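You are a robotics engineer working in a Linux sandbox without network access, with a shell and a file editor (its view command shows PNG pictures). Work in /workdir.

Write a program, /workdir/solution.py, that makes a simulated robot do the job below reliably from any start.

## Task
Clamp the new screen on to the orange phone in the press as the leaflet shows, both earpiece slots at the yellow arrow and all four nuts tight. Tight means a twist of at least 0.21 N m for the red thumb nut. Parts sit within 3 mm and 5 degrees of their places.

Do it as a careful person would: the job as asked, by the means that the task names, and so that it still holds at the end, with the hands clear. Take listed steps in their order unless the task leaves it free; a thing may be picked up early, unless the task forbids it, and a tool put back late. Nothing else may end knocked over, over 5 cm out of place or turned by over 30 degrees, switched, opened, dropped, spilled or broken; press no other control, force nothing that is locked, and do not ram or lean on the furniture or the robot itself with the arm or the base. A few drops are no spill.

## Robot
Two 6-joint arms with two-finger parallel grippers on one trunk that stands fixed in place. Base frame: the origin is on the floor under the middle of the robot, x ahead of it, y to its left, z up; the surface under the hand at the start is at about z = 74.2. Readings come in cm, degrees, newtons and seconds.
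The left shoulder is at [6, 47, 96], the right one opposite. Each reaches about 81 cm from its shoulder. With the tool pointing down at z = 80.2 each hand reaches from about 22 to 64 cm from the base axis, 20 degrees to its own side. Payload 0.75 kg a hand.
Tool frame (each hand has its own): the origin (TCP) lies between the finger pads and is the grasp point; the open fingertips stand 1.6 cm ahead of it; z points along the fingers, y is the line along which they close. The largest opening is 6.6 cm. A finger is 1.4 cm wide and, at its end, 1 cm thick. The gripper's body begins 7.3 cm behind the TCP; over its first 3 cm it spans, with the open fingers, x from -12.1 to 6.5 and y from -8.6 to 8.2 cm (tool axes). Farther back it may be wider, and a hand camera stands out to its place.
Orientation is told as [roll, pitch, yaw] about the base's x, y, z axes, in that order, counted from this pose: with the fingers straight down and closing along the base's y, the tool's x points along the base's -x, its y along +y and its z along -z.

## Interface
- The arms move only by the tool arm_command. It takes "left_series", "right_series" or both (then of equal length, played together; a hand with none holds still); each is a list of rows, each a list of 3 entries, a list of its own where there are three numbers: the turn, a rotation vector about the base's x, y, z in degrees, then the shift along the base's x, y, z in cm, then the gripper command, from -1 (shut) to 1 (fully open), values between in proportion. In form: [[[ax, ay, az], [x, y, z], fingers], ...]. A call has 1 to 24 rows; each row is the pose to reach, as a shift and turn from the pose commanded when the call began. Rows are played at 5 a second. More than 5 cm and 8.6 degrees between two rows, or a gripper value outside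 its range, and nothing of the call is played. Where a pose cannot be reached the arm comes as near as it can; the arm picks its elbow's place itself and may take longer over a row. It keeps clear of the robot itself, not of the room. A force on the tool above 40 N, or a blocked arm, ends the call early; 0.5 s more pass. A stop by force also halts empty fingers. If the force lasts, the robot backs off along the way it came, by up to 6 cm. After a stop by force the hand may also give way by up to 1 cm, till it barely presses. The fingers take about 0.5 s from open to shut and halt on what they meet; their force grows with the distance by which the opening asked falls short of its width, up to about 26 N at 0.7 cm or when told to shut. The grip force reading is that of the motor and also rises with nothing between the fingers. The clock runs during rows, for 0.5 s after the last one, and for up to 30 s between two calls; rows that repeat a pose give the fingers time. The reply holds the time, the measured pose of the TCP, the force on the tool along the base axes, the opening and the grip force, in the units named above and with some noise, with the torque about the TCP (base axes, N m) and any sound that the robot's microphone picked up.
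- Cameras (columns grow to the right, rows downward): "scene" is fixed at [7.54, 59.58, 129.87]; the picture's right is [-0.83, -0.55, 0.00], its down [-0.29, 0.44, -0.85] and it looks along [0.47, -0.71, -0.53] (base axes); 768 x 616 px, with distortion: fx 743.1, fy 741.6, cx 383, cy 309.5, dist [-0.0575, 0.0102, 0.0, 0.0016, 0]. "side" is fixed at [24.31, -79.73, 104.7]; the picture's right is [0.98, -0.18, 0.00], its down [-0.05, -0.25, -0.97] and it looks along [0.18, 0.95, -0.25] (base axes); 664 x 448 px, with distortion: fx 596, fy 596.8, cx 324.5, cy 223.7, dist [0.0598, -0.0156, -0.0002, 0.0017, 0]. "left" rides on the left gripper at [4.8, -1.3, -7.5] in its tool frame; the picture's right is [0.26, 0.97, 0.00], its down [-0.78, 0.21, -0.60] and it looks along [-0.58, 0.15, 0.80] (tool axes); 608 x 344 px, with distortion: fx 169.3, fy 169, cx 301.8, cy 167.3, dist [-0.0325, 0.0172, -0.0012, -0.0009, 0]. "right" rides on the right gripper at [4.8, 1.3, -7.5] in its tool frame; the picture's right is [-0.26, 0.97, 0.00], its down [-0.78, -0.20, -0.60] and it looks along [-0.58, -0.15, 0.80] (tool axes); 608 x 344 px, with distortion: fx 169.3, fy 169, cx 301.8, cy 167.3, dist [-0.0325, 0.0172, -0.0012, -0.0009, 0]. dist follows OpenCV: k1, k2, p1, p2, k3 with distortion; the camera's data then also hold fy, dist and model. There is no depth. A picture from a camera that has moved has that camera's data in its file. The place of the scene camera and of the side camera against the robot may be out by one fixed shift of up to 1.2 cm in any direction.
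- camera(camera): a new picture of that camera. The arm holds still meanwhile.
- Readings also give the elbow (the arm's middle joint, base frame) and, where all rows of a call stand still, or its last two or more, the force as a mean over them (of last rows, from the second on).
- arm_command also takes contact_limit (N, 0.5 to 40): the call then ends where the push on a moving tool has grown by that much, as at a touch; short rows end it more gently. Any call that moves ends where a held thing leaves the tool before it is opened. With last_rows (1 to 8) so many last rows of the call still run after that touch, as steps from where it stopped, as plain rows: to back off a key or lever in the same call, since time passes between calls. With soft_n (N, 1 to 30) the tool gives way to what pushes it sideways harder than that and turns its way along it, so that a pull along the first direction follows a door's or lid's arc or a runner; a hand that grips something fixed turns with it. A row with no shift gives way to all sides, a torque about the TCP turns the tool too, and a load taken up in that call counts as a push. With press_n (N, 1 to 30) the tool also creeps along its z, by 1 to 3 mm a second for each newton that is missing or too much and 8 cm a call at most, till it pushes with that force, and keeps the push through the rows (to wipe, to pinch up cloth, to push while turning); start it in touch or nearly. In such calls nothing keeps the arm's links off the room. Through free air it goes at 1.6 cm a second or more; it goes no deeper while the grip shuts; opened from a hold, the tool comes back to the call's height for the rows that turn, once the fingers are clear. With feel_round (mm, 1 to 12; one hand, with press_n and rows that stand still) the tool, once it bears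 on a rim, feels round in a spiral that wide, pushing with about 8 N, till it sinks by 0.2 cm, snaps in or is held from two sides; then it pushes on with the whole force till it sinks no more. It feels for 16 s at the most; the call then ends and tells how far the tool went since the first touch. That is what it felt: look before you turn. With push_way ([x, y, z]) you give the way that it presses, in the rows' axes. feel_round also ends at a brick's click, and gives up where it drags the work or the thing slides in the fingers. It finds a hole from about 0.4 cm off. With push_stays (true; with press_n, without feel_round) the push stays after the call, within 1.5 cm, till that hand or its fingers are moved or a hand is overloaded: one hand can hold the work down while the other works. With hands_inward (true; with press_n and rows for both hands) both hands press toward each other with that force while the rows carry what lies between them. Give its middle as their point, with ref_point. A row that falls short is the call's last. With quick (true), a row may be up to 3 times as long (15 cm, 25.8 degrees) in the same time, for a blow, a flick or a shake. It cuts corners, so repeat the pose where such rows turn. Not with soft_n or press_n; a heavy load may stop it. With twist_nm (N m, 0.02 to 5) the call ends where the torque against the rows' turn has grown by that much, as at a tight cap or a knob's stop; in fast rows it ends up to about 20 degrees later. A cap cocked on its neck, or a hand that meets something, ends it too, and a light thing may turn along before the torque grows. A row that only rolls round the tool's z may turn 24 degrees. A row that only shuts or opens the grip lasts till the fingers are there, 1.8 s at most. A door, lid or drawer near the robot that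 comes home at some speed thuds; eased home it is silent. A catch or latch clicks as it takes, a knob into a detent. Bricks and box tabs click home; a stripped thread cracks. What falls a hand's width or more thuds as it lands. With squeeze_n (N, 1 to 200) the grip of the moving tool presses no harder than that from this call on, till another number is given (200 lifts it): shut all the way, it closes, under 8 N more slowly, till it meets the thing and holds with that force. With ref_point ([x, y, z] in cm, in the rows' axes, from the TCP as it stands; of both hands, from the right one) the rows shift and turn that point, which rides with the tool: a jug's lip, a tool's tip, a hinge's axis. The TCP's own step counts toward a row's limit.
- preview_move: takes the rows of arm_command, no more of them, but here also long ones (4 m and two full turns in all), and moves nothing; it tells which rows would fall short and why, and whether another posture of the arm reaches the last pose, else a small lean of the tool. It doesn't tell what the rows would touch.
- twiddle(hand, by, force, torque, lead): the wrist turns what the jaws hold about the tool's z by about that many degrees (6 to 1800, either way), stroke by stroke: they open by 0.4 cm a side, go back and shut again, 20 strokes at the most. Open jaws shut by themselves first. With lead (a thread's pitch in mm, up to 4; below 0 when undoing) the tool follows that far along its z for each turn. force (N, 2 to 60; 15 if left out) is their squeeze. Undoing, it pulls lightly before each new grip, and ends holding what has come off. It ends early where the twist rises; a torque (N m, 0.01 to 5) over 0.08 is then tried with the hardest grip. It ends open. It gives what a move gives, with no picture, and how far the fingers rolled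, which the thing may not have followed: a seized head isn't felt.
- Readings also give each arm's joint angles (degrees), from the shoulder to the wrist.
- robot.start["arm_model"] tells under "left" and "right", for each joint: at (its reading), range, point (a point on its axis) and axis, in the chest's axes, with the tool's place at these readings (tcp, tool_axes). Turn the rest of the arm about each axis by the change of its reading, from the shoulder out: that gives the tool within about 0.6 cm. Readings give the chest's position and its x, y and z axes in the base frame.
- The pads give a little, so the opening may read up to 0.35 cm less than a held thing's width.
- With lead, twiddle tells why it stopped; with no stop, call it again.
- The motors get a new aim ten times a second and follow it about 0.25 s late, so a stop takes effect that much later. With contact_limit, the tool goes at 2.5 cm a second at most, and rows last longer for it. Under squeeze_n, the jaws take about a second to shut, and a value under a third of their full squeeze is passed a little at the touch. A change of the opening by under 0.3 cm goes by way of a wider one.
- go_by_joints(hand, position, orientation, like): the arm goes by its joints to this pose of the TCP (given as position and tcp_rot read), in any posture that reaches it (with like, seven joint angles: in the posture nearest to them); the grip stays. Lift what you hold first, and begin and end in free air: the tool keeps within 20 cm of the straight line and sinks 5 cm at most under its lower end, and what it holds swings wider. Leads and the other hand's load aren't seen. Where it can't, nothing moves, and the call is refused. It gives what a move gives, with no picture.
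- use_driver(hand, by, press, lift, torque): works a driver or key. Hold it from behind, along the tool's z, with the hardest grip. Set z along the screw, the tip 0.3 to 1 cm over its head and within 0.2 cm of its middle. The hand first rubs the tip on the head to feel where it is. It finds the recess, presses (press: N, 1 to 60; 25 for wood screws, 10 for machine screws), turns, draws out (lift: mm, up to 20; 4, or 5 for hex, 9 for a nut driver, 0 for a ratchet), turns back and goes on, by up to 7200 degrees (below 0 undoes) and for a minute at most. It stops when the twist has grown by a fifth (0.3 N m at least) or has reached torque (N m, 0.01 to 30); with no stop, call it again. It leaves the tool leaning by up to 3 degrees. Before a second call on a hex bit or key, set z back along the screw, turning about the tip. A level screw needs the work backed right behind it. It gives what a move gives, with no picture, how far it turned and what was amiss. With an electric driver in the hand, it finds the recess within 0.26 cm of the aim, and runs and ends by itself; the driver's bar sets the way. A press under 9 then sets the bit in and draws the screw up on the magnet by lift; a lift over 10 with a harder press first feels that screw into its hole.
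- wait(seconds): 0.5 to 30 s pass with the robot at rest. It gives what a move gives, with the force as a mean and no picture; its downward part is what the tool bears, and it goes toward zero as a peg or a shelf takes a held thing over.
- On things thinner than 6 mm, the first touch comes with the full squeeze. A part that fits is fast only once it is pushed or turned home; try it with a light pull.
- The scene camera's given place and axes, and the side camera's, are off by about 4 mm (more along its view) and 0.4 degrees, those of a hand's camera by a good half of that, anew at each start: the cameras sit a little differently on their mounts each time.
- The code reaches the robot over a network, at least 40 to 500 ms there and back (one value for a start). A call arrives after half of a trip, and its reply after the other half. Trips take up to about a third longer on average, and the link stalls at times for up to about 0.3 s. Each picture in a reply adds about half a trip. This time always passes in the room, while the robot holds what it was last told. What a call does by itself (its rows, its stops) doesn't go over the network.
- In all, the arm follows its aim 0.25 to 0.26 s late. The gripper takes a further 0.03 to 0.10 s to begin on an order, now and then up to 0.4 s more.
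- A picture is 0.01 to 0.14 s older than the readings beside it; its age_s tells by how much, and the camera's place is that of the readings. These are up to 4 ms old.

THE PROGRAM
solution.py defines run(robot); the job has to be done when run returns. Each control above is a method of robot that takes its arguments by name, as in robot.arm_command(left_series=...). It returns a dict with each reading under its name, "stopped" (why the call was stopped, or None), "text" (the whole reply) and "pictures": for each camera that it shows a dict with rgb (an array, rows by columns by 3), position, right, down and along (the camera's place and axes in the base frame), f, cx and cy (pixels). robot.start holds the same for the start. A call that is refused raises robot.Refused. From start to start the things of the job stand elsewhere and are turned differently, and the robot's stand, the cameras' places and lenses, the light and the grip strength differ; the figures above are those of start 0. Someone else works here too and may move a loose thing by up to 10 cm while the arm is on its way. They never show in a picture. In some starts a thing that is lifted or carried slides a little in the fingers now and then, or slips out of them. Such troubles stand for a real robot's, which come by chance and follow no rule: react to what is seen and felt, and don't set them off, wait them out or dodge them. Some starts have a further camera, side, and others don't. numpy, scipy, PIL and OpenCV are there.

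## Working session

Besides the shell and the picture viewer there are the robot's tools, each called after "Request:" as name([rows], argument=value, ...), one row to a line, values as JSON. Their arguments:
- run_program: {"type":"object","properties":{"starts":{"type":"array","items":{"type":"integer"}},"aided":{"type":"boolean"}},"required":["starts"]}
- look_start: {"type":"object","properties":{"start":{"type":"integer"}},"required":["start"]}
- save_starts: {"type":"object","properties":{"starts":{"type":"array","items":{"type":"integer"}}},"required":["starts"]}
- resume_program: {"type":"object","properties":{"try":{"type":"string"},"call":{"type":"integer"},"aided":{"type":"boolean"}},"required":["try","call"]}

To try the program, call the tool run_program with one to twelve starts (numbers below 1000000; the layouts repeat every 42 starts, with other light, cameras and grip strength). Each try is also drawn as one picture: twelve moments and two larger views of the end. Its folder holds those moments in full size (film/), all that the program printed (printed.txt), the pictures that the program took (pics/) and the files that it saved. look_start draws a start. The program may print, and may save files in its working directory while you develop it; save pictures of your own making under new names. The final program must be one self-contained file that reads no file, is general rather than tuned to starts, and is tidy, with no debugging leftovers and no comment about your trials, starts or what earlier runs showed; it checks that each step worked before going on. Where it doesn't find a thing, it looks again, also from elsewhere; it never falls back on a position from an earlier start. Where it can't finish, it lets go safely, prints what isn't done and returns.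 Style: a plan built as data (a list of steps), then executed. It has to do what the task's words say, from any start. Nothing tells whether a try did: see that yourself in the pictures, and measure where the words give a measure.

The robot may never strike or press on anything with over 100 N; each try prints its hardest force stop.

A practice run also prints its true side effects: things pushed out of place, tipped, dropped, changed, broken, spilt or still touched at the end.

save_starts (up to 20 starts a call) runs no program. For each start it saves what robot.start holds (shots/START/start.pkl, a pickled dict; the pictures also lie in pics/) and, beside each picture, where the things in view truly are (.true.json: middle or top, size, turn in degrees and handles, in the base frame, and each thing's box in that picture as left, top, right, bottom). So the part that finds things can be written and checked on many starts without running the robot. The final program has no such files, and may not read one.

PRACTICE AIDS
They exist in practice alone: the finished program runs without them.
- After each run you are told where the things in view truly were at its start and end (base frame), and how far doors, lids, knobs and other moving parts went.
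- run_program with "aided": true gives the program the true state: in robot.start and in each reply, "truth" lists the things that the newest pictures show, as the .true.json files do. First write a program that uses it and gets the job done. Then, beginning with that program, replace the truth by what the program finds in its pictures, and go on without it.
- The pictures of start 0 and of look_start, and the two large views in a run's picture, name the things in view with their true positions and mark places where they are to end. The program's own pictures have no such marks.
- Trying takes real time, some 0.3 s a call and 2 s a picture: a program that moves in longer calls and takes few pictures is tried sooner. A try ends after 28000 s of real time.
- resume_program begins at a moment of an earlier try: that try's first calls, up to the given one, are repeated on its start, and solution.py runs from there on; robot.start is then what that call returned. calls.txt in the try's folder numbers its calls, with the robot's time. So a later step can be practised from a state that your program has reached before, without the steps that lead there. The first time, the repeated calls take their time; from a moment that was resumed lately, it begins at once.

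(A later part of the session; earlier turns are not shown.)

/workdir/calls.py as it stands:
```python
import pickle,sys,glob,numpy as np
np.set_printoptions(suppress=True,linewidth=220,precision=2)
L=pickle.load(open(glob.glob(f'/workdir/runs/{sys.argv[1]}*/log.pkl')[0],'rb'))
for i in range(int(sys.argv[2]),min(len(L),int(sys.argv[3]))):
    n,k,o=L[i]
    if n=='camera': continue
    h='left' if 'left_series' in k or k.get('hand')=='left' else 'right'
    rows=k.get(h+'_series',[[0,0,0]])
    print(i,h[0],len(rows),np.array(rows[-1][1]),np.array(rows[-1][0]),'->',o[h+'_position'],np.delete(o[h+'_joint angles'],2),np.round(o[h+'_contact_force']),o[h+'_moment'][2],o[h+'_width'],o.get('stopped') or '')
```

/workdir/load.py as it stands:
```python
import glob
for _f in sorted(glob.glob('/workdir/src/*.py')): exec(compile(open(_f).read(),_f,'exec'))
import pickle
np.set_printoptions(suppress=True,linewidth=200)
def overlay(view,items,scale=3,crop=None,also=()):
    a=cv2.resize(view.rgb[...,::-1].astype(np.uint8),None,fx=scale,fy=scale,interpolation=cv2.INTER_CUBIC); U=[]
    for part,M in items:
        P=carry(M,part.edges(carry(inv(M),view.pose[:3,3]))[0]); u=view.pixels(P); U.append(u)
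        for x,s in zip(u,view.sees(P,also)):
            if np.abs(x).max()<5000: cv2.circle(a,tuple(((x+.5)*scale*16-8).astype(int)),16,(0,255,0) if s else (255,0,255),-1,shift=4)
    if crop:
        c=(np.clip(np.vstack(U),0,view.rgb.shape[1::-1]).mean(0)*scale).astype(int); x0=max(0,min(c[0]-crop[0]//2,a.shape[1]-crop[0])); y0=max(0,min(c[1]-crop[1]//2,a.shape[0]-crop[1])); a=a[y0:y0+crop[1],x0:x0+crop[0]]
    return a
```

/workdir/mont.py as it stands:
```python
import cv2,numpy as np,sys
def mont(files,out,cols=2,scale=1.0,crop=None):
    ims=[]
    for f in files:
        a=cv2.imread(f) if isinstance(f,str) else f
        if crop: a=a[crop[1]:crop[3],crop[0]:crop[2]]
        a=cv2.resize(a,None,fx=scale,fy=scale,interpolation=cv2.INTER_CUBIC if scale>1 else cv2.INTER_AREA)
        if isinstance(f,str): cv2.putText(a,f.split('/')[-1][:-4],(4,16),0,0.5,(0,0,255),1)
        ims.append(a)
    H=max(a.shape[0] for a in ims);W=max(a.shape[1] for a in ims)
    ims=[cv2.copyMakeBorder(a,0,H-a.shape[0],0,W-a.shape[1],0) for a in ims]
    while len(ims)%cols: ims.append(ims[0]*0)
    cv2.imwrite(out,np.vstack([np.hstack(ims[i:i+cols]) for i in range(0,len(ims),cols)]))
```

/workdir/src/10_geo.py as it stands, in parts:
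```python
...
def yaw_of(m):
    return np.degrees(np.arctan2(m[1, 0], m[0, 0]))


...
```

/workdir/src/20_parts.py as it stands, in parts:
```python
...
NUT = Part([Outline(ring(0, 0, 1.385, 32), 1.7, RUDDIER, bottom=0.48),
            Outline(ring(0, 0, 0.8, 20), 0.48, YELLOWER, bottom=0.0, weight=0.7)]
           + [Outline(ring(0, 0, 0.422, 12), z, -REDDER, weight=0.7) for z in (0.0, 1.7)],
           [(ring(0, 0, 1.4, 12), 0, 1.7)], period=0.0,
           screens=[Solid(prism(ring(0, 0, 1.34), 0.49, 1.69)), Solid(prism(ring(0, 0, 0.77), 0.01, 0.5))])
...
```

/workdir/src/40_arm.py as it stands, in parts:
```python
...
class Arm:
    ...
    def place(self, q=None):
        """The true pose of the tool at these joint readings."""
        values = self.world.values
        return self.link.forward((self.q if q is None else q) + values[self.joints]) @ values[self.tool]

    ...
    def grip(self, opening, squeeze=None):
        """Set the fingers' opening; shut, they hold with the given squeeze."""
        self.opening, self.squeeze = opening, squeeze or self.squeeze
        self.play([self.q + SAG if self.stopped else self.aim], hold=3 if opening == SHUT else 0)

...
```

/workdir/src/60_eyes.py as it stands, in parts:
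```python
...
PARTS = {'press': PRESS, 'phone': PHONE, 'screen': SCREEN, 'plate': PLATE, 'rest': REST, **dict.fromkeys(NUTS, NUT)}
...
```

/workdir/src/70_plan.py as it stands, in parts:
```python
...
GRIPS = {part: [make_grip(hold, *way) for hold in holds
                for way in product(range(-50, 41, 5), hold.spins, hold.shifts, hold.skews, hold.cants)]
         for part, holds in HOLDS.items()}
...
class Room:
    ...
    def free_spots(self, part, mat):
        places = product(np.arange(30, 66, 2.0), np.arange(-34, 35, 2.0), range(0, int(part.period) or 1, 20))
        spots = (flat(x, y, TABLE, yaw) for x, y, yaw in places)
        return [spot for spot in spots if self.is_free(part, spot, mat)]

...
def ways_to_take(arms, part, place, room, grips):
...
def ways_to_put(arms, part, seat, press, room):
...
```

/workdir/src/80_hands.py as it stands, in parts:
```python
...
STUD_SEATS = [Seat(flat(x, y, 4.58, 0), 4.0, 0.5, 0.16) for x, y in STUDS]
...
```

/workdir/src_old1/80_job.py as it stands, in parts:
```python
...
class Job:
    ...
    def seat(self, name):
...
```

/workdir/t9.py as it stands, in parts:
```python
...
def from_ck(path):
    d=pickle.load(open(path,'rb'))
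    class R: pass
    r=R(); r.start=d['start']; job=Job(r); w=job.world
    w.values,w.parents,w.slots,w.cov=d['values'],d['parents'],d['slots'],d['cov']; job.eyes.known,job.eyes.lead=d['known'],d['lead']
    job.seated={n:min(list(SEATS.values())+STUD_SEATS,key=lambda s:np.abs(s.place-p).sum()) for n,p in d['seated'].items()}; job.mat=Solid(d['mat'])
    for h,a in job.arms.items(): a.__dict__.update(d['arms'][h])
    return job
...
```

```bash
cd /workdir && cat > t16.py <<'EOF'
from t9 import *
job=from_ck('runs/032_start34/ck_6.pkl'); w=job.world; A=list(job.arms.values())
for n in PARTS: print(n,w.place(n)[:3,3].round(2),round(yaw_of(w.place(n))),n in job.eyes.known)
for name in ('nut 1','nut 4'):
    room=job.room(name); seat=STUD_SEATS[2]
    takes=ways_to_take(A,NUT,w.place(name),room,GRIPS[NUT]); puts=ways_to_put(A,NUT,seat,w.place('press'),room)
    print([(l.arm.hand[0],l.grip.lean,round(l.cost,1)) for l in takes if l.cost<np.inf])
    print([(l.arm.hand[0],l.grip.lean,round(l.cost,1)) for l in puts if l.cost<np.inf])
    spots=room.free_spots(NUT,job.mat); print(len(spots),job.mat.corners[:4])
    print([tuple(s[:2,3]) for s in spots])
print((w.place('press')@seat.place)[:3,3])
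EOF
python t16.py; python - <<'EOF'
from mont import mont
mont(['runs/032_start39/fail_138_nut2.jpg','runs/032_start39/fail_142_nut2.jpg','runs/032_start39/fail_147_nut2.jpg','runs/032_start39/fail_145_press.jpg'],'v.png',2,0.7)
EOF
```

```text
press [41.55 -1.83 74.23] -88 True
phone [41.58 -1.9  76.08] -88 True
screen [41.59 -1.9  76.59] -88 True
plate [41.54 -1.8  76.98] -88 True
rest [59.56 14.51 74.2 ] 79 True
nut 1 [ 47.77 -27.61  74.2 ] 4 True
nut 2 [46.17 -6.7  78.21] -162 True
nut 3 [36.86  3.1  78.13] -147 True
nut 4 [ 47.77 -27.6   74.2 ] 0 True
[]
[('l', -50, np.float64(4.3)), ('l', -45, np.float64(3.5)), ('l', -40, np.float64(3.2)), ('l', -35, np.float64(2.2)), ('l', -30, np.float64(1.7)), ('l', -25, np.float64(1.3)), ('l', -20, np.float64(0.9)), ('l', -15, np.float64(0.6)), ('l', -10, np.float64(0.5)), ('l', -5, np.float64(0.6)), ('l', 0, np.float64(1.3)), ('l', 5, np.float64(0.4)), ('l', 10, np.float64(0.3)), ('l', 15, np.float64(0.4)), ('l', 20, np.float64(0.7)), ('l', 25, np.float64(1.0)), ('l', 30, np.float64(1.5)), ('l', 35, np.float64(2.0)), ('l', 40, np.float64(2.6)), ('r', -50, np.float64(5.5)), ('r', -45, np.float64(4.1)), ('r', -40, np.float64(2.9)), ('r', -35, np.float64(2.3)), ('r', -30, np.float64(1.8)), ('r', -25, np.float64(1.3)), ('r', -20, np.float64(1.1)), ('r', -15, np.float64(1.6)), ('r', 15, np.float64(1.8)), ('r', 20, np.float64(1.0)), ('r', 25, np.float64(1.1)), ('r', 30, np.float64(1.5)), ('r', 35, np.float64(2.0)), ('r', 40, np.float64(2.6))]
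208 [[ 63.34718543  28.82718246  73.2       ]
 [ 35.15941731  28.82718246  73.2       ]
 [ 35.15941731 -29.03716564  73.2       ]
 [ 63.34718543 -29.03716564  73.2       ]]
[(np.float64(38.0), np.float64(-26.0)), (np.float64(38.0), np.float64(-24.0)), (np.float64(38.0), np.float64(-22.0)), (np.float64(38.0), np.float64(-20.0)), (np.float64(38.0), np.float64(-18.0)), (np.float64(38.0), np.float64(-16.0)), (np.float64(38.0), np.float64(-14.0)), (np.float64(38.0), np.float64(10.0)), (np.float64(38.0), np.float64(12.0)), (np.float64(38.0), np.float64(14.0)), (np.float64(38.0), np.float64(16.0)), (np.float64(38.0), np.float64(18.0)), (np.float64(38.0), np.float64(20.0)), (np.float64(38.0), np.float64(22.0)), (np.float64(38.0), np.float64(24.0)), (np.float64(38.0), np.float64(26.0)), (np.float64(40.0), np.float64(-26.0)), (np.float64(40.0), np.float64(-24.0)), (np.float64(40.0), np.float64(-22.0)), (np.float64(40.0), np.float64(-20.0)), (np.float64(40.0), np.float64(-18.0)), (np.float64(40.0), np.float64(-16.0)), (np.float64(40.0), np.float64(-14.0)), (np.float64(40.0), np.float64(10.0)), (np.float64(40.0), np.float64(12.0)), (np.float64(40.0), np.float64(14.0)), (np.float64(40.0), np.float64(16.0)), (np.float64(40.0), np.float64(18.0)), (np.float64(40.0), np.float64(20.0)), (np.float64(40.0), np.float64(22.0)), (np.float64(40.0), np.float64(24.0)), (np.float64(40.0), np.float64(26.0)), (np.float64(42.0), np.float64(-26.0)), (np.float64(42.0), np.float64(-24.0)), (np.float64(42.0), np.float64(-22.0)), (np.float64(42.0), np.float64(-20.0)), (np.float64(42.0), np.float64(-18.0)), (np.float64(42.0), np.float64(-16.0)), (np.float64(42.0), np.float64(-14.0)), (np.float64(42.0), np.float64(10.0)), (np.float64(42.0), np.float64(12.0)), (np.float64(42.0), np.float64(14.0)), (np.float64(42.0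), np.float64(16.0)), (np.float64(42.0), np.float64(18.0)), (np.float64(42.0), np.float64(20.0)), (np.float64(42.0), np.float64(22.0)), (np.float64(42.0), np.float64(24.0)), (np.float64(42.0), np.float64(26.0)), (np.float64(44.0), np.float64(-24.0)), (np.float64(44.0), np.float64(-22.0)), (np.float64(44.0), np.float64(-20.0)), (np.float64(44.0), np.float64(-18.0)), (np.float64(44.0), np.float64(-16.0)), (np.float64(44.0), np.float64(-14.0)), (np.float64(44.0), np.float64(12.0)), (np.float64(44.0), np.float64(14.0)), (np.float64(44.0), np.float64(16.0)), (np.float64(44.0), np.float64(18.0)), (np.float64(44.0), np.float64(20.0)), (np.float64(44.0), np.float64(22.0)), (np.float64(44.0), np.float64(24.0)), (np.float64(44.0), np.float64(26.0)), (np.float64(46.0), np.float64(-22.0)), (np.float64(46.0), np.float64(-20.0)), (np.float64(46.0), np.float64(-18.0)), (np.float64(46.0), np.float64(-16.0)), (np.float64(46.0), np.float64(-14.0)), (np.float64(46.0), np.float64(12.0)), (np.float64(46.0), np.float64(14.0)), (np.float64(46.0), np.float64(16.0)), (np.float64(46.0), np.float64(18.0)), (np.float64(46.0), np.float64(20.0)), (np.float64(46.0), np.float64(22.0)), (np.float64(46.0), np.float64(24.0)), (np.float64(46.0), np.float64(26.0)), (np.float64(48.0), np.float64(-22.0)), (np.float64(48.0), np.float64(-20.0)), (np.float64(48.0), np.float64(-18.0)), (np.float64(48.0), np.float64(-16.0)), (np.float64(48.0), np.float64(-14.0)), (np.float64(48.0), np.float64(12.0)), (np.float64(48.0), np.float64(14.0)), (np.float64(48.0), np.float64(16.0)), (np.float64(48.0), np.float64(18.0)), (np.float64(48.0), np.float64(20.0)), (np.float64(48.0), np.float64(22.0)), (np.float64(48.0), np.float64(24.0)), (np.float64(48.0), np.float64(26.0)), (np.float64(50.0), np.float64(-22.0)), (np.float64(50.0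), np.float64(-20.0)), (np.float64(50.0), np.float64(-18.0)), (np.float64(50.0), np.float64(-16.0)), (np.float64(50.0), np.float64(-14.0)), (np.float64(50.0), np.float64(10.0)), (np.float64(50.0), np.float64(12.0)), (np.float64(50.0), np.float64(14.0)), (np.float64(50.0), np.float64(16.0)), (np.float64(50.0), np.float64(18.0)), (np.float64(50.0), np.float64(20.0)), (np.float64(50.0), np.float64(22.0)), (np.float64(50.0), np.float64(24.0)), (np.float64(50.0), np.float64(26.0)), (np.float64(52.0), np.float64(-24.0)), (np.float64(52.0), np.float64(-22.0)), (np.float64(52.0), np.float64(-20.0)), (np.float64(52.0), np.float64(-18.0)), (np.float64(52.0), np.float64(-16.0)), (np.float64(52.0), np.float64(-14.0)), (np.float64(52.0), np.float64(-12.0)), (np.float64(52.0), np.float64(-10.0)), (np.float64(52.0), np.float64(-8.0)), (np.float64(52.0), np.float64(-6.0)), (np.float64(52.0), np.float64(-4.0)), (np.float64(52.0), np.float64(-2.0)), (np.float64(52.0), np.float64(0.0)), (np.float64(52.0), np.float64(2.0)), (np.float64(52.0), np.float64(4.0)), (np.float64(52.0), np.float64(6.0)), (np.float64(52.0), np.float64(8.0)), (np.float64(52.0), np.float64(10.0)), (np.float64(52.0), np.float64(12.0)), (np.float64(52.0), np.float64(14.0)), (np.float64(52.0), np.float64(16.0)), (np.float64(52.0), np.float64(18.0)), (np.float64(52.0), np.float64(20.0)), (np.float64(52.0), np.float64(22.0)), (np.float64(52.0), np.float64(24.0)), (np.float64(52.0), np.float64(26.0)), (np.float64(54.0), np.float64(-26.0)), (np.float64(54.0), np.float64(-24.0)), (np.float64(54.0), np.float64(-22.0)), (np.float64(54.0), np.float64(-20.0)), (np.float64(54.0), np.float64(-18.0)), (np.float64(54.0), np.float64(-16.0)), (np.float64(54.0), np.float64(-14.0)), (np.float64(54.0), np.float64(-12.0)), (np.float64(54.0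), np.float64(-10.0)), (np.float64(54.0), np.float64(-8.0)), (np.float64(54.0), np.float64(-6.0)), (np.float64(54.0), np.float64(-4.0)), (np.float64(54.0), np.float64(-2.0)), (np.float64(54.0), np.float64(0.0)), (np.float64(54.0), np.float64(2.0)), (np.float64(54.0), np.float64(4.0)), (np.float64(54.0), np.float64(6.0)), (np.float64(54.0), np.float64(16.0)), (np.float64(54.0), np.float64(18.0)), (np.float64(54.0), np.float64(20.0)), (np.float64(54.0), np.float64(22.0)), (np.float64(54.0), np.float64(24.0)), (np.float64(54.0), np.float64(26.0)), (np.float64(56.0), np.float64(-26.0)), (np.float64(56.0), np.float64(-24.0)), (np.float64(56.0), np.float64(-22.0)), (np.float64(56.0), np.float64(-20.0)), (np.float64(56.0), np.float64(-18.0)), (np.float64(56.0), np.float64(-16.0)), (np.float64(56.0), np.float64(-14.0)), (np.float64(56.0), np.float64(-12.0)), (np.float64(56.0), np.float64(-10.0)), (np.float64(56.0), np.float64(-8.0)), (np.float64(56.0), np.float64(-6.0)), (np.float64(56.0), np.float64(-4.0)), (np.float64(56.0), np.float64(-2.0)), (np.float64(56.0), np.float64(0.0)), (np.float64(56.0), np.float64(2.0)), (np.float64(56.0), np.float64(4.0)), (np.float64(56.0), np.float64(6.0)), (np.float64(56.0), np.float64(24.0)), (np.float64(56.0), np.float64(26.0)), (np.float64(58.0), np.float64(-26.0)), (np.float64(58.0), np.float64(-24.0)), (np.float64(58.0), np.float64(-22.0)), (np.float64(58.0), np.float64(-20.0)), (np.float64(58.0), np.float64(-18.0)), (np.float64(58.0), np.float64(-16.0)), (np.float64(58.0), np.float64(-14.0)), (np.float64(58.0), np.float64(-12.0)), (np.float64(58.0), np.float64(-10.0)), (np.float64(58.0), np.float64(-8.0)), (np.float64(58.0), np.float64(-6.0)), (np.float64(58.0), np.float64(-4.0)), (np.float64(58.0), np.float64(-2.0)), (np.float64(58.0), np.float64(0.0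)), (np.float64(58.0), np.float64(2.0)), (np.float64(58.0), np.float64(4.0)), (np.float64(58.0), np.float64(6.0)), (np.float64(58.0), np.float64(24.0)), (np.float64(58.0), np.float64(26.0)), (np.float64(60.0), np.float64(-26.0)), (np.float64(60.0), np.float64(-24.0)), (np.float64(60.0), np.float64(-22.0)), (np.float64(60.0), np.float64(-20.0)), (np.float64(60.0), np.float64(-18.0)), (np.float64(60.0), np.float64(-16.0)), (np.float64(60.0), np.float64(-14.0)), (np.float64(60.0), np.float64(-12.0)), (np.float64(60.0), np.float64(-10.0)), (np.float64(60.0), np.float64(-8.0)), (np.float64(60.0), np.float64(-6.0)), (np.float64(60.0), np.float64(-4.0)), (np.float64(60.0), np.float64(-2.0)), (np.float64(60.0), np.float64(0.0)), (np.float64(60.0), np.float64(2.0)), (np.float64(60.0), np.float64(4.0)), (np.float64(60.0), np.float64(6.0)), (np.float64(60.0), np.float64(24.0)), (np.float64(60.0), np.float64(26.0))]
[]
[('l', -50, np.float64(4.3)), ('l', -45, np.float64(3.5)), ('l', -40, np.float64(3.2)), ('l', -35, np.float64(2.2)), ('l', -30, np.float64(1.7)), ('l', -25, np.float64(1.3)), ('l', -20, np.float64(0.9)), ('l', -15, np.float64(0.6)), ('l', -10, np.float64(0.5)), ('l', -5, np.float64(0.6)), ('l', 0, np.float64(1.3)), ('l', 5, np.float64(0.4)), ('l', 10, np.float64(0.3)), ('l', 15, np.float64(0.4)), ('l', 20, np.float64(0.7)), ('l', 25, np.float64(1.0)), ('l', 30, np.float64(1.5)), ('l', 35, np.float64(2.0)), ('l', 40, np.float64(2.6)), ('r', -50, np.float64(5.5)), ('r', -45, np.float64(4.1)), ('r', -40, np.float64(2.9)), ('r', -35, np.float64(2.3)), ('r', -30, np.float64(1.8)), ('r', -25, np.float64(1.3)), ('r', -20, np.float64(1.1)), ('r', -15, np.float64(1.6)), ('r', 15, np.float64(1.8)), ('r', 20, np.float64(1.0)), ('r', 25, np.float64(1.1)), ('r', 30, np.float64(1.5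)), ('r', 35, np.float64(2.0)), ('r', 40, np.float64(2.6))]
208 [[ 63.34718543  28.82718246  73.2       ]
 [ 35.15941731  28.82718246  73.2       ]
 [ 35.15941731 -29.03716564  73.2       ]
 [ 63.34718543 -29.03716564  73.2       ]]
[(np.float64(38.0), np.float64(-26.0)), (np.float64(38.0), np.float64(-24.0)), (np.float64(38.0), np.float64(-22.0)), (np.float64(38.0), np.float64(-20.0)), (np.float64(38.0), np.float64(-18.0)), (np.float64(38.0), np.float64(-16.0)), (np.float64(38.0), np.float64(-14.0)), (np.float64(38.0), np.float64(10.0)), (np.float64(38.0), np.float64(12.0)), (np.float64(38.0), np.float64(14.0)), (np.float64(38.0), np.float64(16.0)), (np.float64(38.0), np.float64(18.0)), (np.float64(38.0), np.float64(20.0)), (np.float64(38.0), np.float64(22.0)), (np.float64(38.0), np.float64(24.0)), (np.float64(38.0), np.float64(26.0)), (np.float64(40.0), np.float64(-26.0)), (np.float64(40.0), np.float64(-24.0)), (np.float64(40.0), np.float64(-22.0)), (np.float64(40.0), np.float64(-20.0)), (np.float64(40.0), np.float64(-18.0)), (np.float64(40.0), np.float64(-16.0)), (np.float64(40.0), np.float64(-14.0)), (np.float64(40.0), np.float64(10.0)), (np.float64(40.0), np.float64(12.0)), (np.float64(40.0), np.float64(14.0)), (np.float64(40.0), np.float64(16.0)), (np.float64(40.0), np.float64(18.0)), (np.float64(40.0), np.float64(20.0)), (np.float64(40.0), np.float64(22.0)), (np.float64(40.0), np.float64(24.0)), (np.float64(40.0), np.float64(26.0)), (np.float64(42.0), np.float64(-26.0)), (np.float64(42.0), np.float64(-24.0)), (np.float64(42.0), np.float64(-22.0)), (np.float64(42.0), np.float64(-20.0)), (np.float64(42.0), np.float64(-18.0)), (np.float64(42.0), np.float64(-16.0)), (np.float64(42.0), np.float64(-14.0)), (np.float64(42.0), np.float64(10.0)), (np.float64(42.0), np.float64(12.0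)), (np.float64(42.0), np.float64(14.0)), (np.float64(42.0), np.float64(16.0)), (np.float64(42.0), np.float64(18.0)), (np.float64(42.0), np.float64(20.0)), (np.float64(42.0), np.float64(22.0)), (np.float64(42.0), np.float64(24.0)), (np.float64(42.0), np.float64(26.0)), (np.float64(44.0), np.float64(-24.0)), (np.float64(44.0), np.float64(-22.0)), (np.float64(44.0), np.float64(-20.0)), (np.float64(44.0), np.float64(-18.0)), (np.float64(44.0), np.float64(-16.0)), (np.float64(44.0), np.float64(-14.0)), (np.float64(44.0), np.float64(12.0)), (np.float64(44.0), np.float64(14.0)), (np.float64(44.0), np.float64(16.0)), (np.float64(44.0), np.float64(18.0)), (np.float64(44.0), np.float64(20.0)), (np.float64(44.0), np.float64(22.0)), (np.float64(44.0), np.float64(24.0)), (np.float64(44.0), np.float64(26.0)), (np.float64(46.0), np.float64(-22.0)), (np.float64(46.0), np.float64(-20.0)), (np.float64(46.0), np.float64(-18.0)), (np.float64(46.0), np.float64(-16.0)), (np.float64(46.0), np.float64(-14.0)), (np.float64(46.0), np.float64(12.0)), (np.float64(46.0), np.float64(14.0)), (np.float64(46.0), np.float64(16.0)), (np.float64(46.0), np.float64(18.0)), (np.float64(46.0), np.float64(20.0)), (np.float64(46.0), np.float64(22.0)), (np.float64(46.0), np.float64(24.0)), (np.float64(46.0), np.float64(26.0)), (np.float64(48.0), np.float64(-22.0)), (np.float64(48.0), np.float64(-20.0)), (np.float64(48.0), np.float64(-18.0)), (np.float64(48.0), np.float64(-16.0)), (np.float64(48.0), np.float64(-14.0)), (np.float64(48.0), np.float64(12.0)), (np.float64(48.0), np.float64(14.0)), (np.float64(48.0), np.float64(16.0)), (np.float64(48.0), np.float64(18.0)), (np.float64(48.0), np.float64(20.0)), (np.float64(48.0), np.float64(22.0)), (np.float64(48.0), np.float64(24.0)), (np.float64(48.0), np.float64(26.0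)), (np.float64(50.0), np.float64(-22.0)), (np.float64(50.0), np.float64(-20.0)), (np.float64(50.0), np.float64(-18.0)), (np.float64(50.0), np.float64(-16.0)), (np.float64(50.0), np.float64(-14.0)), (np.float64(50.0), np.float64(10.0)), (np.float64(50.0), np.float64(12.0)), (np.float64(50.0), np.float64(14.0)), (np.float64(50.0), np.float64(16.0)), (np.float64(50.0), np.float64(18.0)), (np.float64(50.0), np.float64(20.0)), (np.float64(50.0), np.float64(22.0)), (np.float64(50.0), np.float64(24.0)), (np.float64(50.0), np.float64(26.0)), (np.float64(52.0), np.float64(-24.0)), (np.float64(52.0), np.float64(-22.0)), (np.float64(52.0), np.float64(-20.0)), (np.float64(52.0), np.float64(-18.0)), (np.float64(52.0), np.float64(-16.0)), (np.float64(52.0), np.float64(-14.0)), (np.float64(52.0), np.float64(-12.0)), (np.float64(52.0), np.float64(-10.0)), (np.float64(52.0), np.float64(-8.0)), (np.float64(52.0), np.float64(-6.0)), (np.float64(52.0), np.float64(-4.0)), (np.float64(52.0), np.float64(-2.0)), (np.float64(52.0), np.float64(0.0)), (np.float64(52.0), np.float64(2.0)), (np.float64(52.0), np.float64(4.0)), (np.float64(52.0), np.float64(6.0)), (np.float64(52.0), np.float64(8.0)), (np.float64(52.0), np.float64(10.0)), (np.float64(52.0), np.float64(12.0)), (np.float64(52.0), np.float64(14.0)), (np.float64(52.0), np.float64(16.0)), (np.float64(52.0), np.float64(18.0)), (np.float64(52.0), np.float64(20.0)), (np.float64(52.0), np.float64(22.0)), (np.float64(52.0), np.float64(24.0)), (np.float64(52.0), np.float64(26.0)), (np.float64(54.0), np.float64(-26.0)), (np.float64(54.0), np.float64(-24.0)), (np.float64(54.0), np.float64(-22.0)), (np.float64(54.0), np.float64(-20.0)), (np.float64(54.0), np.float64(-18.0)), (np.float64(54.0), np.float64(-16.0)), (np.float64(54.0), np.float64(-14.0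)), (np.float64(54.0), np.float64(-12.0)), (np.float64(54.0), np.float64(-10.0)), (np.float64(54.0), np.float64(-8.0)), (np.float64(54.0), np.float64(-6.0)), (np.float64(54.0), np.float64(-4.0)), (np.float64(54.0), np.float64(-2.0)), (np.float64(54.0), np.float64(0.0)), (np.float64(54.0), np.float64(2.0)), (np.float64(54.0), np.float64(4.0)), (np.float64(54.0), np.float64(6.0)), (np.float64(54.0), np.float64(16.0)), (np.float64(54.0), np.float64(18.0)), (np.float64(54.0), np.float64(20.0)), (np.float64(54.0), np.float64(22.0)), (np.float64(54.0), np.float64(24.0)), (np.float64(54.0), np.float64(26.0)), (np.float64(56.0), np.float64(-26.0)), (np.float64(56.0), np.float64(-24.0)), (np.float64(56.0), np.float64(-22.0)), (np.float64(56.0), np.float64(-20.0)), (np.float64(56.0), np.float64(-18.0)), (np.float64(56.0), np.float64(-16.0)), (np.float64(56.0), np.float64(-14.0)), (np.float64(56.0), np.float64(-12.0)), (np.float64(56.0), np.float64(-10.0)), (np.float64(56.0), np.float64(-8.0)), (np.float64(56.0), np.float64(-6.0)), (np.float64(56.0), np.float64(-4.0)), (np.float64(56.0), np.float64(-2.0)), (np.float64(56.0), np.float64(0.0)), (np.float64(56.0), np.float64(2.0)), (np.float64(56.0), np.float64(4.0)), (np.float64(56.0), np.float64(6.0)), (np.float64(56.0), np.float64(24.0)), (np.float64(56.0), np.float64(26.0)), (np.float64(58.0), np.float64(-26.0)), (np.float64(58.0), np.float64(-24.0)), (np.float64(58.0), np.float64(-22.0)), (np.float64(58.0), np.float64(-20.0)), (np.float64(58.0), np.float64(-18.0)), (np.float64(58.0), np.float64(-16.0)), (np.float64(58.0), np.float64(-14.0)), (np.float64(58.0), np.float64(-12.0)), (np.float64(58.0), np.float64(-10.0)), (np.float64(58.0), np.float64(-8.0)), (np.float64(58.0), np.float64(-6.0)), (np.float64(58.0), np.float64(-4.0)),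 (np.float64(58.0), np.float64(-2.0)), (np.float64(58.0), np.float64(0.0)), (np.float64(58.0), np.float64(2.0)), (np.float64(58.0), np.float64(4.0)), (np.float64(58.0), np.float64(6.0)), (np.float64(58.0), np.float64(24.0)), (np.float64(58.0), np.float64(26.0)), (np.float64(60.0), np.float64(-26.0)), (np.float64(60.0), np.float64(-24.0)), (np.float64(60.0), np.float64(-22.0)), (np.float64(60.0), np.float64(-20.0)), (np.float64(60.0), np.float64(-18.0)), (np.float64(60.0), np.float64(-16.0)), (np.float64(60.0), np.float64(-14.0)), (np.float64(60.0), np.float64(-12.0)), (np.float64(60.0), np.float64(-10.0)), (np.float64(60.0), np.float64(-8.0)), (np.float64(60.0), np.float64(-6.0)), (np.float64(60.0), np.float64(-4.0)), (np.float64(60.0), np.float64(-2.0)), (np.float64(60.0), np.float64(0.0)), (np.float64(60.0), np.float64(2.0)), (np.float64(60.0), np.float64(4.0)), (np.float64(60.0), np.float64(6.0)), (np.float64(60.0), np.float64(24.0)), (np.float64(60.0), np.float64(26.0))]
[45.8010259   3.38487477 78.8108872 ]
```

View /workdir/v.png

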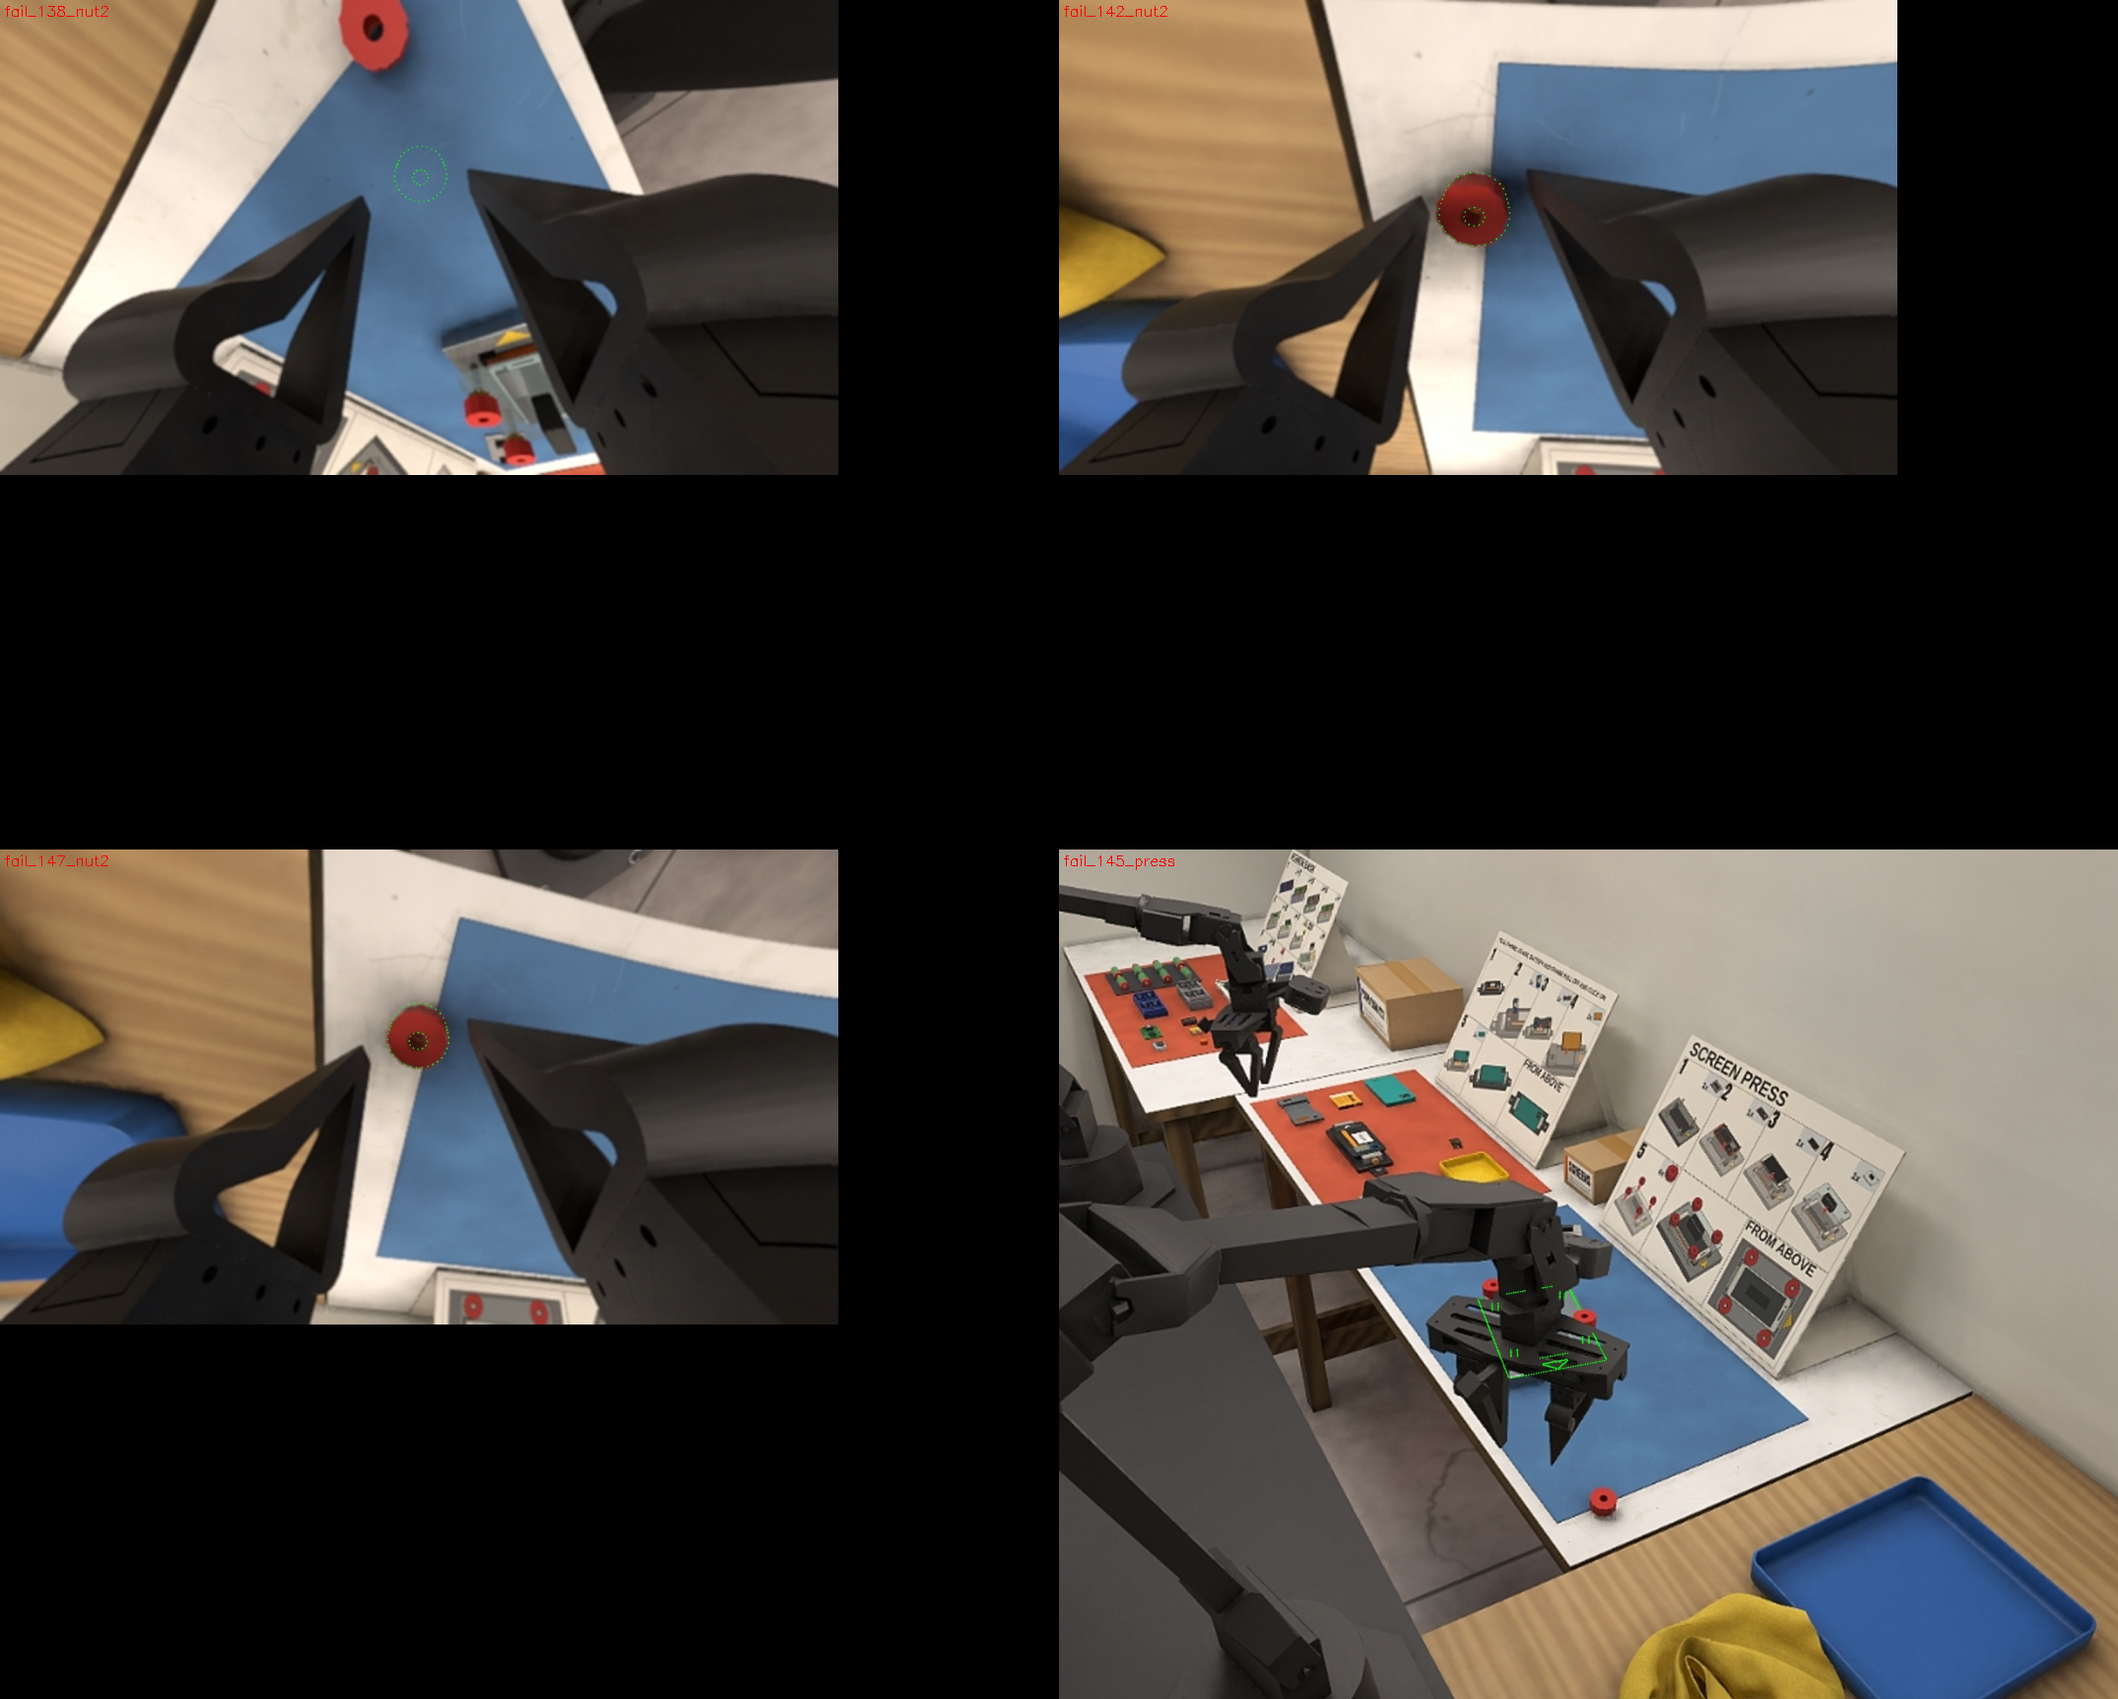

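```bash
cd /workdir && grep -n "nut 1\|nut 4" runs/032_start34/log.txt | head -24 | cut -c1-120; echo; cat runs/032_start*/log.txt | grep "  v.* \(left\|right\) nut . " | awk '{print int($6*20)/20}' | sort | uniq -c | tr '\n' ' '; echo; W=190 ./lg 032_start11 | awk '/CHECKPOINT 4/{f=1} /CHECKPOINT 5/{f=0} f' | grep -v twist | head -32
```

```text
2:   v1 scene nut 1 ok 1.00 56/56 0.42
5:   v2 side nut 1 ok 1.00 50/50 2.81
8:   v2 side nut 4 ok 1.00 50/51 7.99
14:   v4 left nut 1 ok 0.74 38/60 1.23
17:   v4 left nut 4 FAIL 0.63 30/59 0.00
23:   v6 right nut 1 FAIL 1.00 10/50 0.00
26:   v6 right nut 4 FAIL 0.00 0/50 0.00
236:#275 t=540 route nut 1 [ 47.77 -27.61 74.2 ] yaw 4 cost inf  left lean -50 skew [0. 0. 0.] w 2.65
237:#275 t=540 TROUBLE screw a nut on to stud 3 : the nut 1 is out of reach
238:#277 t=543 route nut 1 [ 47.77 -27.61 74.2 ] yaw 4 cost inf  left lean -50 skew [0. 0. 0.] w 2.65
239:#277 t=543 TROUBLE screw a nut on to stud 3 : the nut 1 is out of reach
240:#279 t=546 route nut 1 [ 47.77 -27.61 74.2 ] yaw 4 cost inf  left lean -50 skew [0. 0. 0.] w 2.65
241:#279 t=546 TROUBLE screw a nut on to stud 3 : the nut 1 is out of reach
242:#281 t=549 route nut 1 [ 47.77 -27.61 74.2 ] yaw 4 cost inf  left lean -50 skew [0. 0. 0.] w 2.65
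243:#281 t=549 TROUBLE screw a nut on to stud 3 : the nut 1 is out of reach
244:#283 t=552 route nut 1 [ 47.77 -27.61 74.2 ] yaw 4 cost inf  left lean -50 skew [0. 0. 0.] w 2.65
245:#283 t=552 TROUBLE screw a nut on to stud 3 : the nut 1 is out of reach
246:#285 t=555 route nut 1 [ 47.77 -27.61 74.2 ] yaw 4 cost inf  left lean -50 skew [0. 0. 0.] w 2.65
247:#285 t=555 TROUBLE screw a nut on to stud 3 : the nut 1 is out of reach
248:#287 t=558 route nut 1 [ 47.77 -27.61 74.2 ] yaw 4 cost inf  left lean -50 skew [0. 0. 0.] w 2.65
249:#287 t=558 TROUBLE screw a nut on to stud 3 : the nut 1 is out of reach
250:#289 t=561 route nut 1 [ 47.77 -27.61 74.2 ] yaw 4 cost inf  left lean -50 skew [0. 0. 0.] w 2.65
251:#289 t=561 TROUBLE screw a nut on to stud 3 : the nut 1 is out of reach

      4 0       3 0.05       1 0.1       2 0.2       3 0.4       3 0.45       2 0.5       3 0.55      10 0.6      10 0.65      37 0.7      54 0.75      76 0.8     157 0.85     225 0.9     272 0.95     146 1 
CHECKPOINT 4 call 130 STEP screw a nut on to stud 1 t=234
#130 t=234 route nut 3 [ 40.08 -11.06 74.22] yaw 4 cost 1.87  left lean 30 skew [0. 0. 0.] w 2.65
#138 t=245 down nut 3 miss [-0.04 0.23 -0.14 0.22 0.35 0.53] w 4.35 Fz 3.80 tips [0.27 0.25] z 0.02 tilt 0.0
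#141 t=249 lifted nut 3 miss [-0.03 0.17 -0.32 -0.26 0.29 -0.07] w 2.51 Fz -8.30 tips [0.08 0.07] z 1.70 tilt 0.9
  align [ 0.02 -0.08 -0.02] looks 1 moves 3
#152 t=276 hover nut 3 miss [ 0.02 -0.08 0.48 0.03 -0.09 -0.3 ] w 2.51 Fz 4.20 tips [0.14 0.12] in press [  5.13  4.46  5.06  0.05  0.1 -105.3 ]
#154 t=278 seated nut 3 miss [ 0.01 -0.04 0.04 -0.02 0.34 -0.29] w 2.51 Fz 4.80 tips [0.17 0.14] in press [  5.1   4.44  4.61  -0.28  -0.28 -105.28]
#157 t=281 left nut 3 miss [0. 0. 0. 0. 0. 0.] w 3.53 Fz -6.90 tips [3.5 3.53] in press [  5.08  4.51  4.48  1.36  0.48 -106.04]
#157 t=281 stroke left lean -15 sweep 85.00
   v52 left nut 3 FAIL 0.04 2/50 0.00
   v52 left nut 3 FAIL 0.09 5/50 0.00
#173 t=310 TROUBLE screw a nut on to stud 1 : the nut 3 is not where it was
#177 t=314 route nut 4 [ 51.39 -19.55 74.21] yaw -2 cost 2.81  right lean -35 skew [0. 0. 0.] w 2.65
#185 t=346 down nut 4 miss [-0.05 -0.19 -0.07 -0.48 -0.11 0.23] w 4.41 Fz 3.40 tips [0.32 0.34] z 0.01 tilt 0.0
#188 t=350 lifted nut 4 miss [ 0.16 -0.08 -0.09 -0.8 -0.07 -0.28] w 2.51 Fz -6.90 tips [0.3 0.32] z 1.97 tilt 0.5
  align [0.16 0.11 0.16] looks 1 moves 6
#201 t=376 hover nut 4 miss [ 0.16 0.11 0.66 0.1 -0.36 -0.06] w 2.50 Fz 4.00 tips [0.5 0.52] in press [ 4.96  4.64  5.25  0.23 -0.42 134.94]
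#202 t=377 jiggle nut 4 miss [ 0.16 0.19 0.36 0.58 -0.58 -0.09] w 2.50 Fz 4.90 tips [0.5 0.52] z 4.98 tilt 0.9
   v60 right press FAIL 0.34 33/381 0.00
   v60 REGAIN True 0.94 134/327 [-0.26 -0.18 -2.17]
#204 t=382 seated nut 4 miss [ 0.53 0.54 0.09 -0.4 -0.07 2.24] w 2.50 Fz 5.20 tips [0.75 0.76] in press [ 4.59  5.04  4.67 -0.47 -0.22 137.24]
#208 t=389 hover nut 4 miss [-0.01 -0.01 0.21 0.07 0.08 -0.37] w 2.50 Fz 3.50 tips [0.78 0.79] in press [ 5.05  4.44  4.79  0.06  0.12 134.63]
#210 t=390 seated nut 4 miss [-0.  -0.03 -0.01 0.28 -0.21 -0.01] w 2.50 Fz 5.10 tips [0.78 0.79] in press [ 5.07  4.45  4.57  0.41 -0.17 134.99]
#213 t=394 left nut 4 miss [0. 0. 0. 0. 0. 0.] w 3.53 Fz -7.50 tips [3.86 3.87] in press [ 5.01  4.47  4.57  0.48 -0.38 135.26]
#213 t=394 stroke right lean -35 sweep 45.00
  align [-0.06 -0.1 -0.02] looks 1 moves 3
  align [-0.12 0.06 0.13] looks 1 moves 3
  align [-0.13 -0.12 -0.08] looks 1 moves 3
```

```bash
cd /workdir && head -30 runs/032_start34/log.txt | cut -c1-100; grep -n "twist" runs/032_start11/log.txt | head -5 | cut -c1-170; python calls.py 032_start11 157 175 | cut -c1-190; python - <<'EOF'
from mont import mont
import glob
f=sorted(glob.glob('runs/032_start11/m_04[5-9]*')+glob.glob('runs/032_start11/fail_052*')+glob.glob('runs/032_start11/fail_114*')+glob.glob('runs/032_start11/fail_138*')+glob.glob('runs/032_start11/m_13[89]*')+glob.glob('runs/032_start11/m_14*'))
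print(f); mont(f[:3]+f[-3:],'v.png',2,0.6)
EOF
```

```text
CHECKPOINT 0 call 0 STEP find the parts t=0
   v1 scene nut 1 ok 1.00 56/56 0.42
   v1 scene nut 2 ok 0.96 51/54 0.07
   v1 scene nut 3 ok 0.93 50/55 0.08
   v2 side nut 1 ok 1.00 50/50 2.81
   v2 side nut 2 ok 0.96 51/54 0.34
   v2 side nut 3 FAIL 0.16 9/56 0.00
   v2 side nut 4 ok 1.00 50/51 7.99
   v3 left phone ok 0.99 167/252 0.22
   v3 left plate ok 0.80 148/242 1.41
   v4 left press ok 0.82 218/389 0.67 lead 0.00
   v4 left screen ok 0.95 190/216 0.65 lead 0.70
   v4 left plate ok 0.91 174/242 0.24
   v4 left nut 1 ok 0.74 38/60 1.23
   v4 left nut 2 ok 0.92 54/58 0.13
   v4 left nut 3 ok 0.94 55/58 0.21
   v4 left nut 4 FAIL 0.63 30/59 0.00
   v5 left press ok 1.00 322/395 0.55 lead 0.73
   v5 left screen ok 0.91 196/216 0.18 lead 0.92
   v5 left plate ok 0.76 90/242 0.21
   v5 left nut 2 ok 1.00 50/50 0.02
   v6 right plate ok 0.85 175/242 0.73
   v6 right nut 1 FAIL 1.00 10/50 0.00
   v6 right nut 2 ok 0.70 36/50 0.30
   v6 right nut 3 ok 0.88 44/50 0.28
   v6 right nut 4 FAIL 0.00 0/50 0.00
   v7 right press ok 0.98 292/390 0.41 lead 1.43
   v7 right phone FAIL 0.55 126/252 0.00
   v7 right screen ok 0.88 191/216 0.15 lead 0.98
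   v7 right plate ok 0.94 187/242 0.17
166:#170 t=305   twist nut 3 85 z 4.52 Mz 0.05 w 2.63 F [-21. 15.  1.] P [47.18 9.11] -80.4 
209:#221 t=406   twist nut 4 45 z 4.51 Mz 0.04 w 2.72 F [-10. -12.  0.] P [46.76 8.78] -82.8 
212:#227 t=416   twist nut 4 45 z 4.48 Mz -0.03 w 2.69 F [1. 0. 4.] P [46.77 8.76] -82.8 
215:#234 t=426   twist nut 4 45 z 4.46 Mz 0.07 w 2.68 F [ -8. -12.  0.] P [46.79 8.76] -83.0 
218:#239 t=435   twist nut 4 45 z 4.44 Mz 0.04 w 2.55 F [-14. -18.  5.] P [46.78 8.75] -83.0 
158 l 1 [-0.03  0.05  0.69] [ 0.01 -0.02  0.02] -> [51.66, 5.78, 84.54] [  47.7   46.6   63.   -23.    50.9 -126.1] [ 3. -3. -7.] -0.1 4.21 
159 l 19 [ 0.84  0.22 -2.17] [-39.21  12.07  89.37] -> [52.5, 5.59, 84.25] [ 46.1  53.7  47.7 -15.4  64.6 -35.7] [-17.  16.  -1.] -0.09 4.21 
160 l 18 [-0.22 -0.35 -0.15] [-25.6    9.21  82.  ] -> [52.37, 5.18, 83.99] [44.5 60.8 32.9 -7.9 76.7 44.8] [ 7. -8.  2.] -0.02 4.21 
161 l 2 [-0.02 -0.47  0.9 ] [-1.3  -2.29 -0.77] -> [52.13, 4.86, 83.45] [45.  59.3 37.  -8.3 72.9 45.5] [ 22. -21.  -2.] 0.04 4.21 
163 l 2 [-0.07  0.69 -1.8 ] [ 1.24  1.74 -0.02] -> [52.02, 5.41, 82.89] [44.5 59.3 38.  -7.9 73.1 44.9] [-16.  14.  -0.] -0.05 4.21 
164 l 2 [ 0.65 -0.29  2.21] [-1.67 -2.24  0.54] -> [52.44, 5.3, 83.37] [44.5 59.3 37.3 -8.4 72.8 45.2] [-0.  1. -5.] -0.05 4.21 
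165 l 5 [-0.39  0.33 -4.28] [1.35 1.69 0.19] -> [52.51, 5.32, 81.65] [44.4 59.8 39.6 -8.6 69.6 46. ] [ 2. -2.  4.] 0.07 4.21 
167 l 2 [-0.21 -0.05 -0.26] [ 0.42  0.63 -0.52] -> [52.24, 5.55, 80.85] [44.4 60.9 38.7 -8.4 70.8 45.4] [-19.  18.   2.] -0.06 4.21 
168 l 2 [ 0.2  -0.31  1.86] [-1.7  -1.32  0.45] -> [52.24, 5.35, 80.92] [44.4 60.8 38.9 -8.  70.2 45.8] [ 20. -20.  -5.] 0.02 4.21 
169 l 4 [0. 0. 0.] [0. 0. 0.] -> [52.25, 5.26, 81.17] [44.5 60.3 39.4 -8.1 69.8 45.8] [ 3. -4.  0.] -0.03 2.63 
170 l 14 [ 0.29  0.32 -0.94] [ -0.97  -4.8  -85.3 ] -> [52.85, 5.56, 81.68] [ 36.9  61.6  36.6  15.1  72.1 -52.4] [-21.  15.   1.] 0.05 2.63 
171 l 1 [0. 0. 0.] [0. 0. 0.] -> [52.85, 5.48, 81.71] [ 36.9  61.9  36.2  15.5  72.4 -52.4] [-21.  15.   2.] 0.06 4.23 
172 l 14 [-0.63 -0.21 -0.53] [ 2.54  4.32 85.  ] -> [52.26, 5.51, 81.19] [44.5 59.8 40.4 -8.6 69.5 45.8] [-7.  8.  2.] 0.03 4.23 
174 l 1 [0. 0. 0.] [0. 0. 0.] -> [52.29, 5.5, 81.19] [44.5 59.8 40.4 -8.7 69.4 45.9] [-4.  4.  1.] 0.07 4.23 
['runs/032_start11/fail_052_nut3.jpg', 'runs/032_start11/fail_114_nut3.jpg', 'runs/032_start11/fail_138_nut3.jpg', 'runs/032_start11/m_045_lifted.jpg', 'runs/032_start11/m_047_hover.jpg', 'runs/032_start11/m_048_seated.jpg', 'runs/032_start11/m_049_left.jpg', 'runs/032_start11/m_140_down.jpg']
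```

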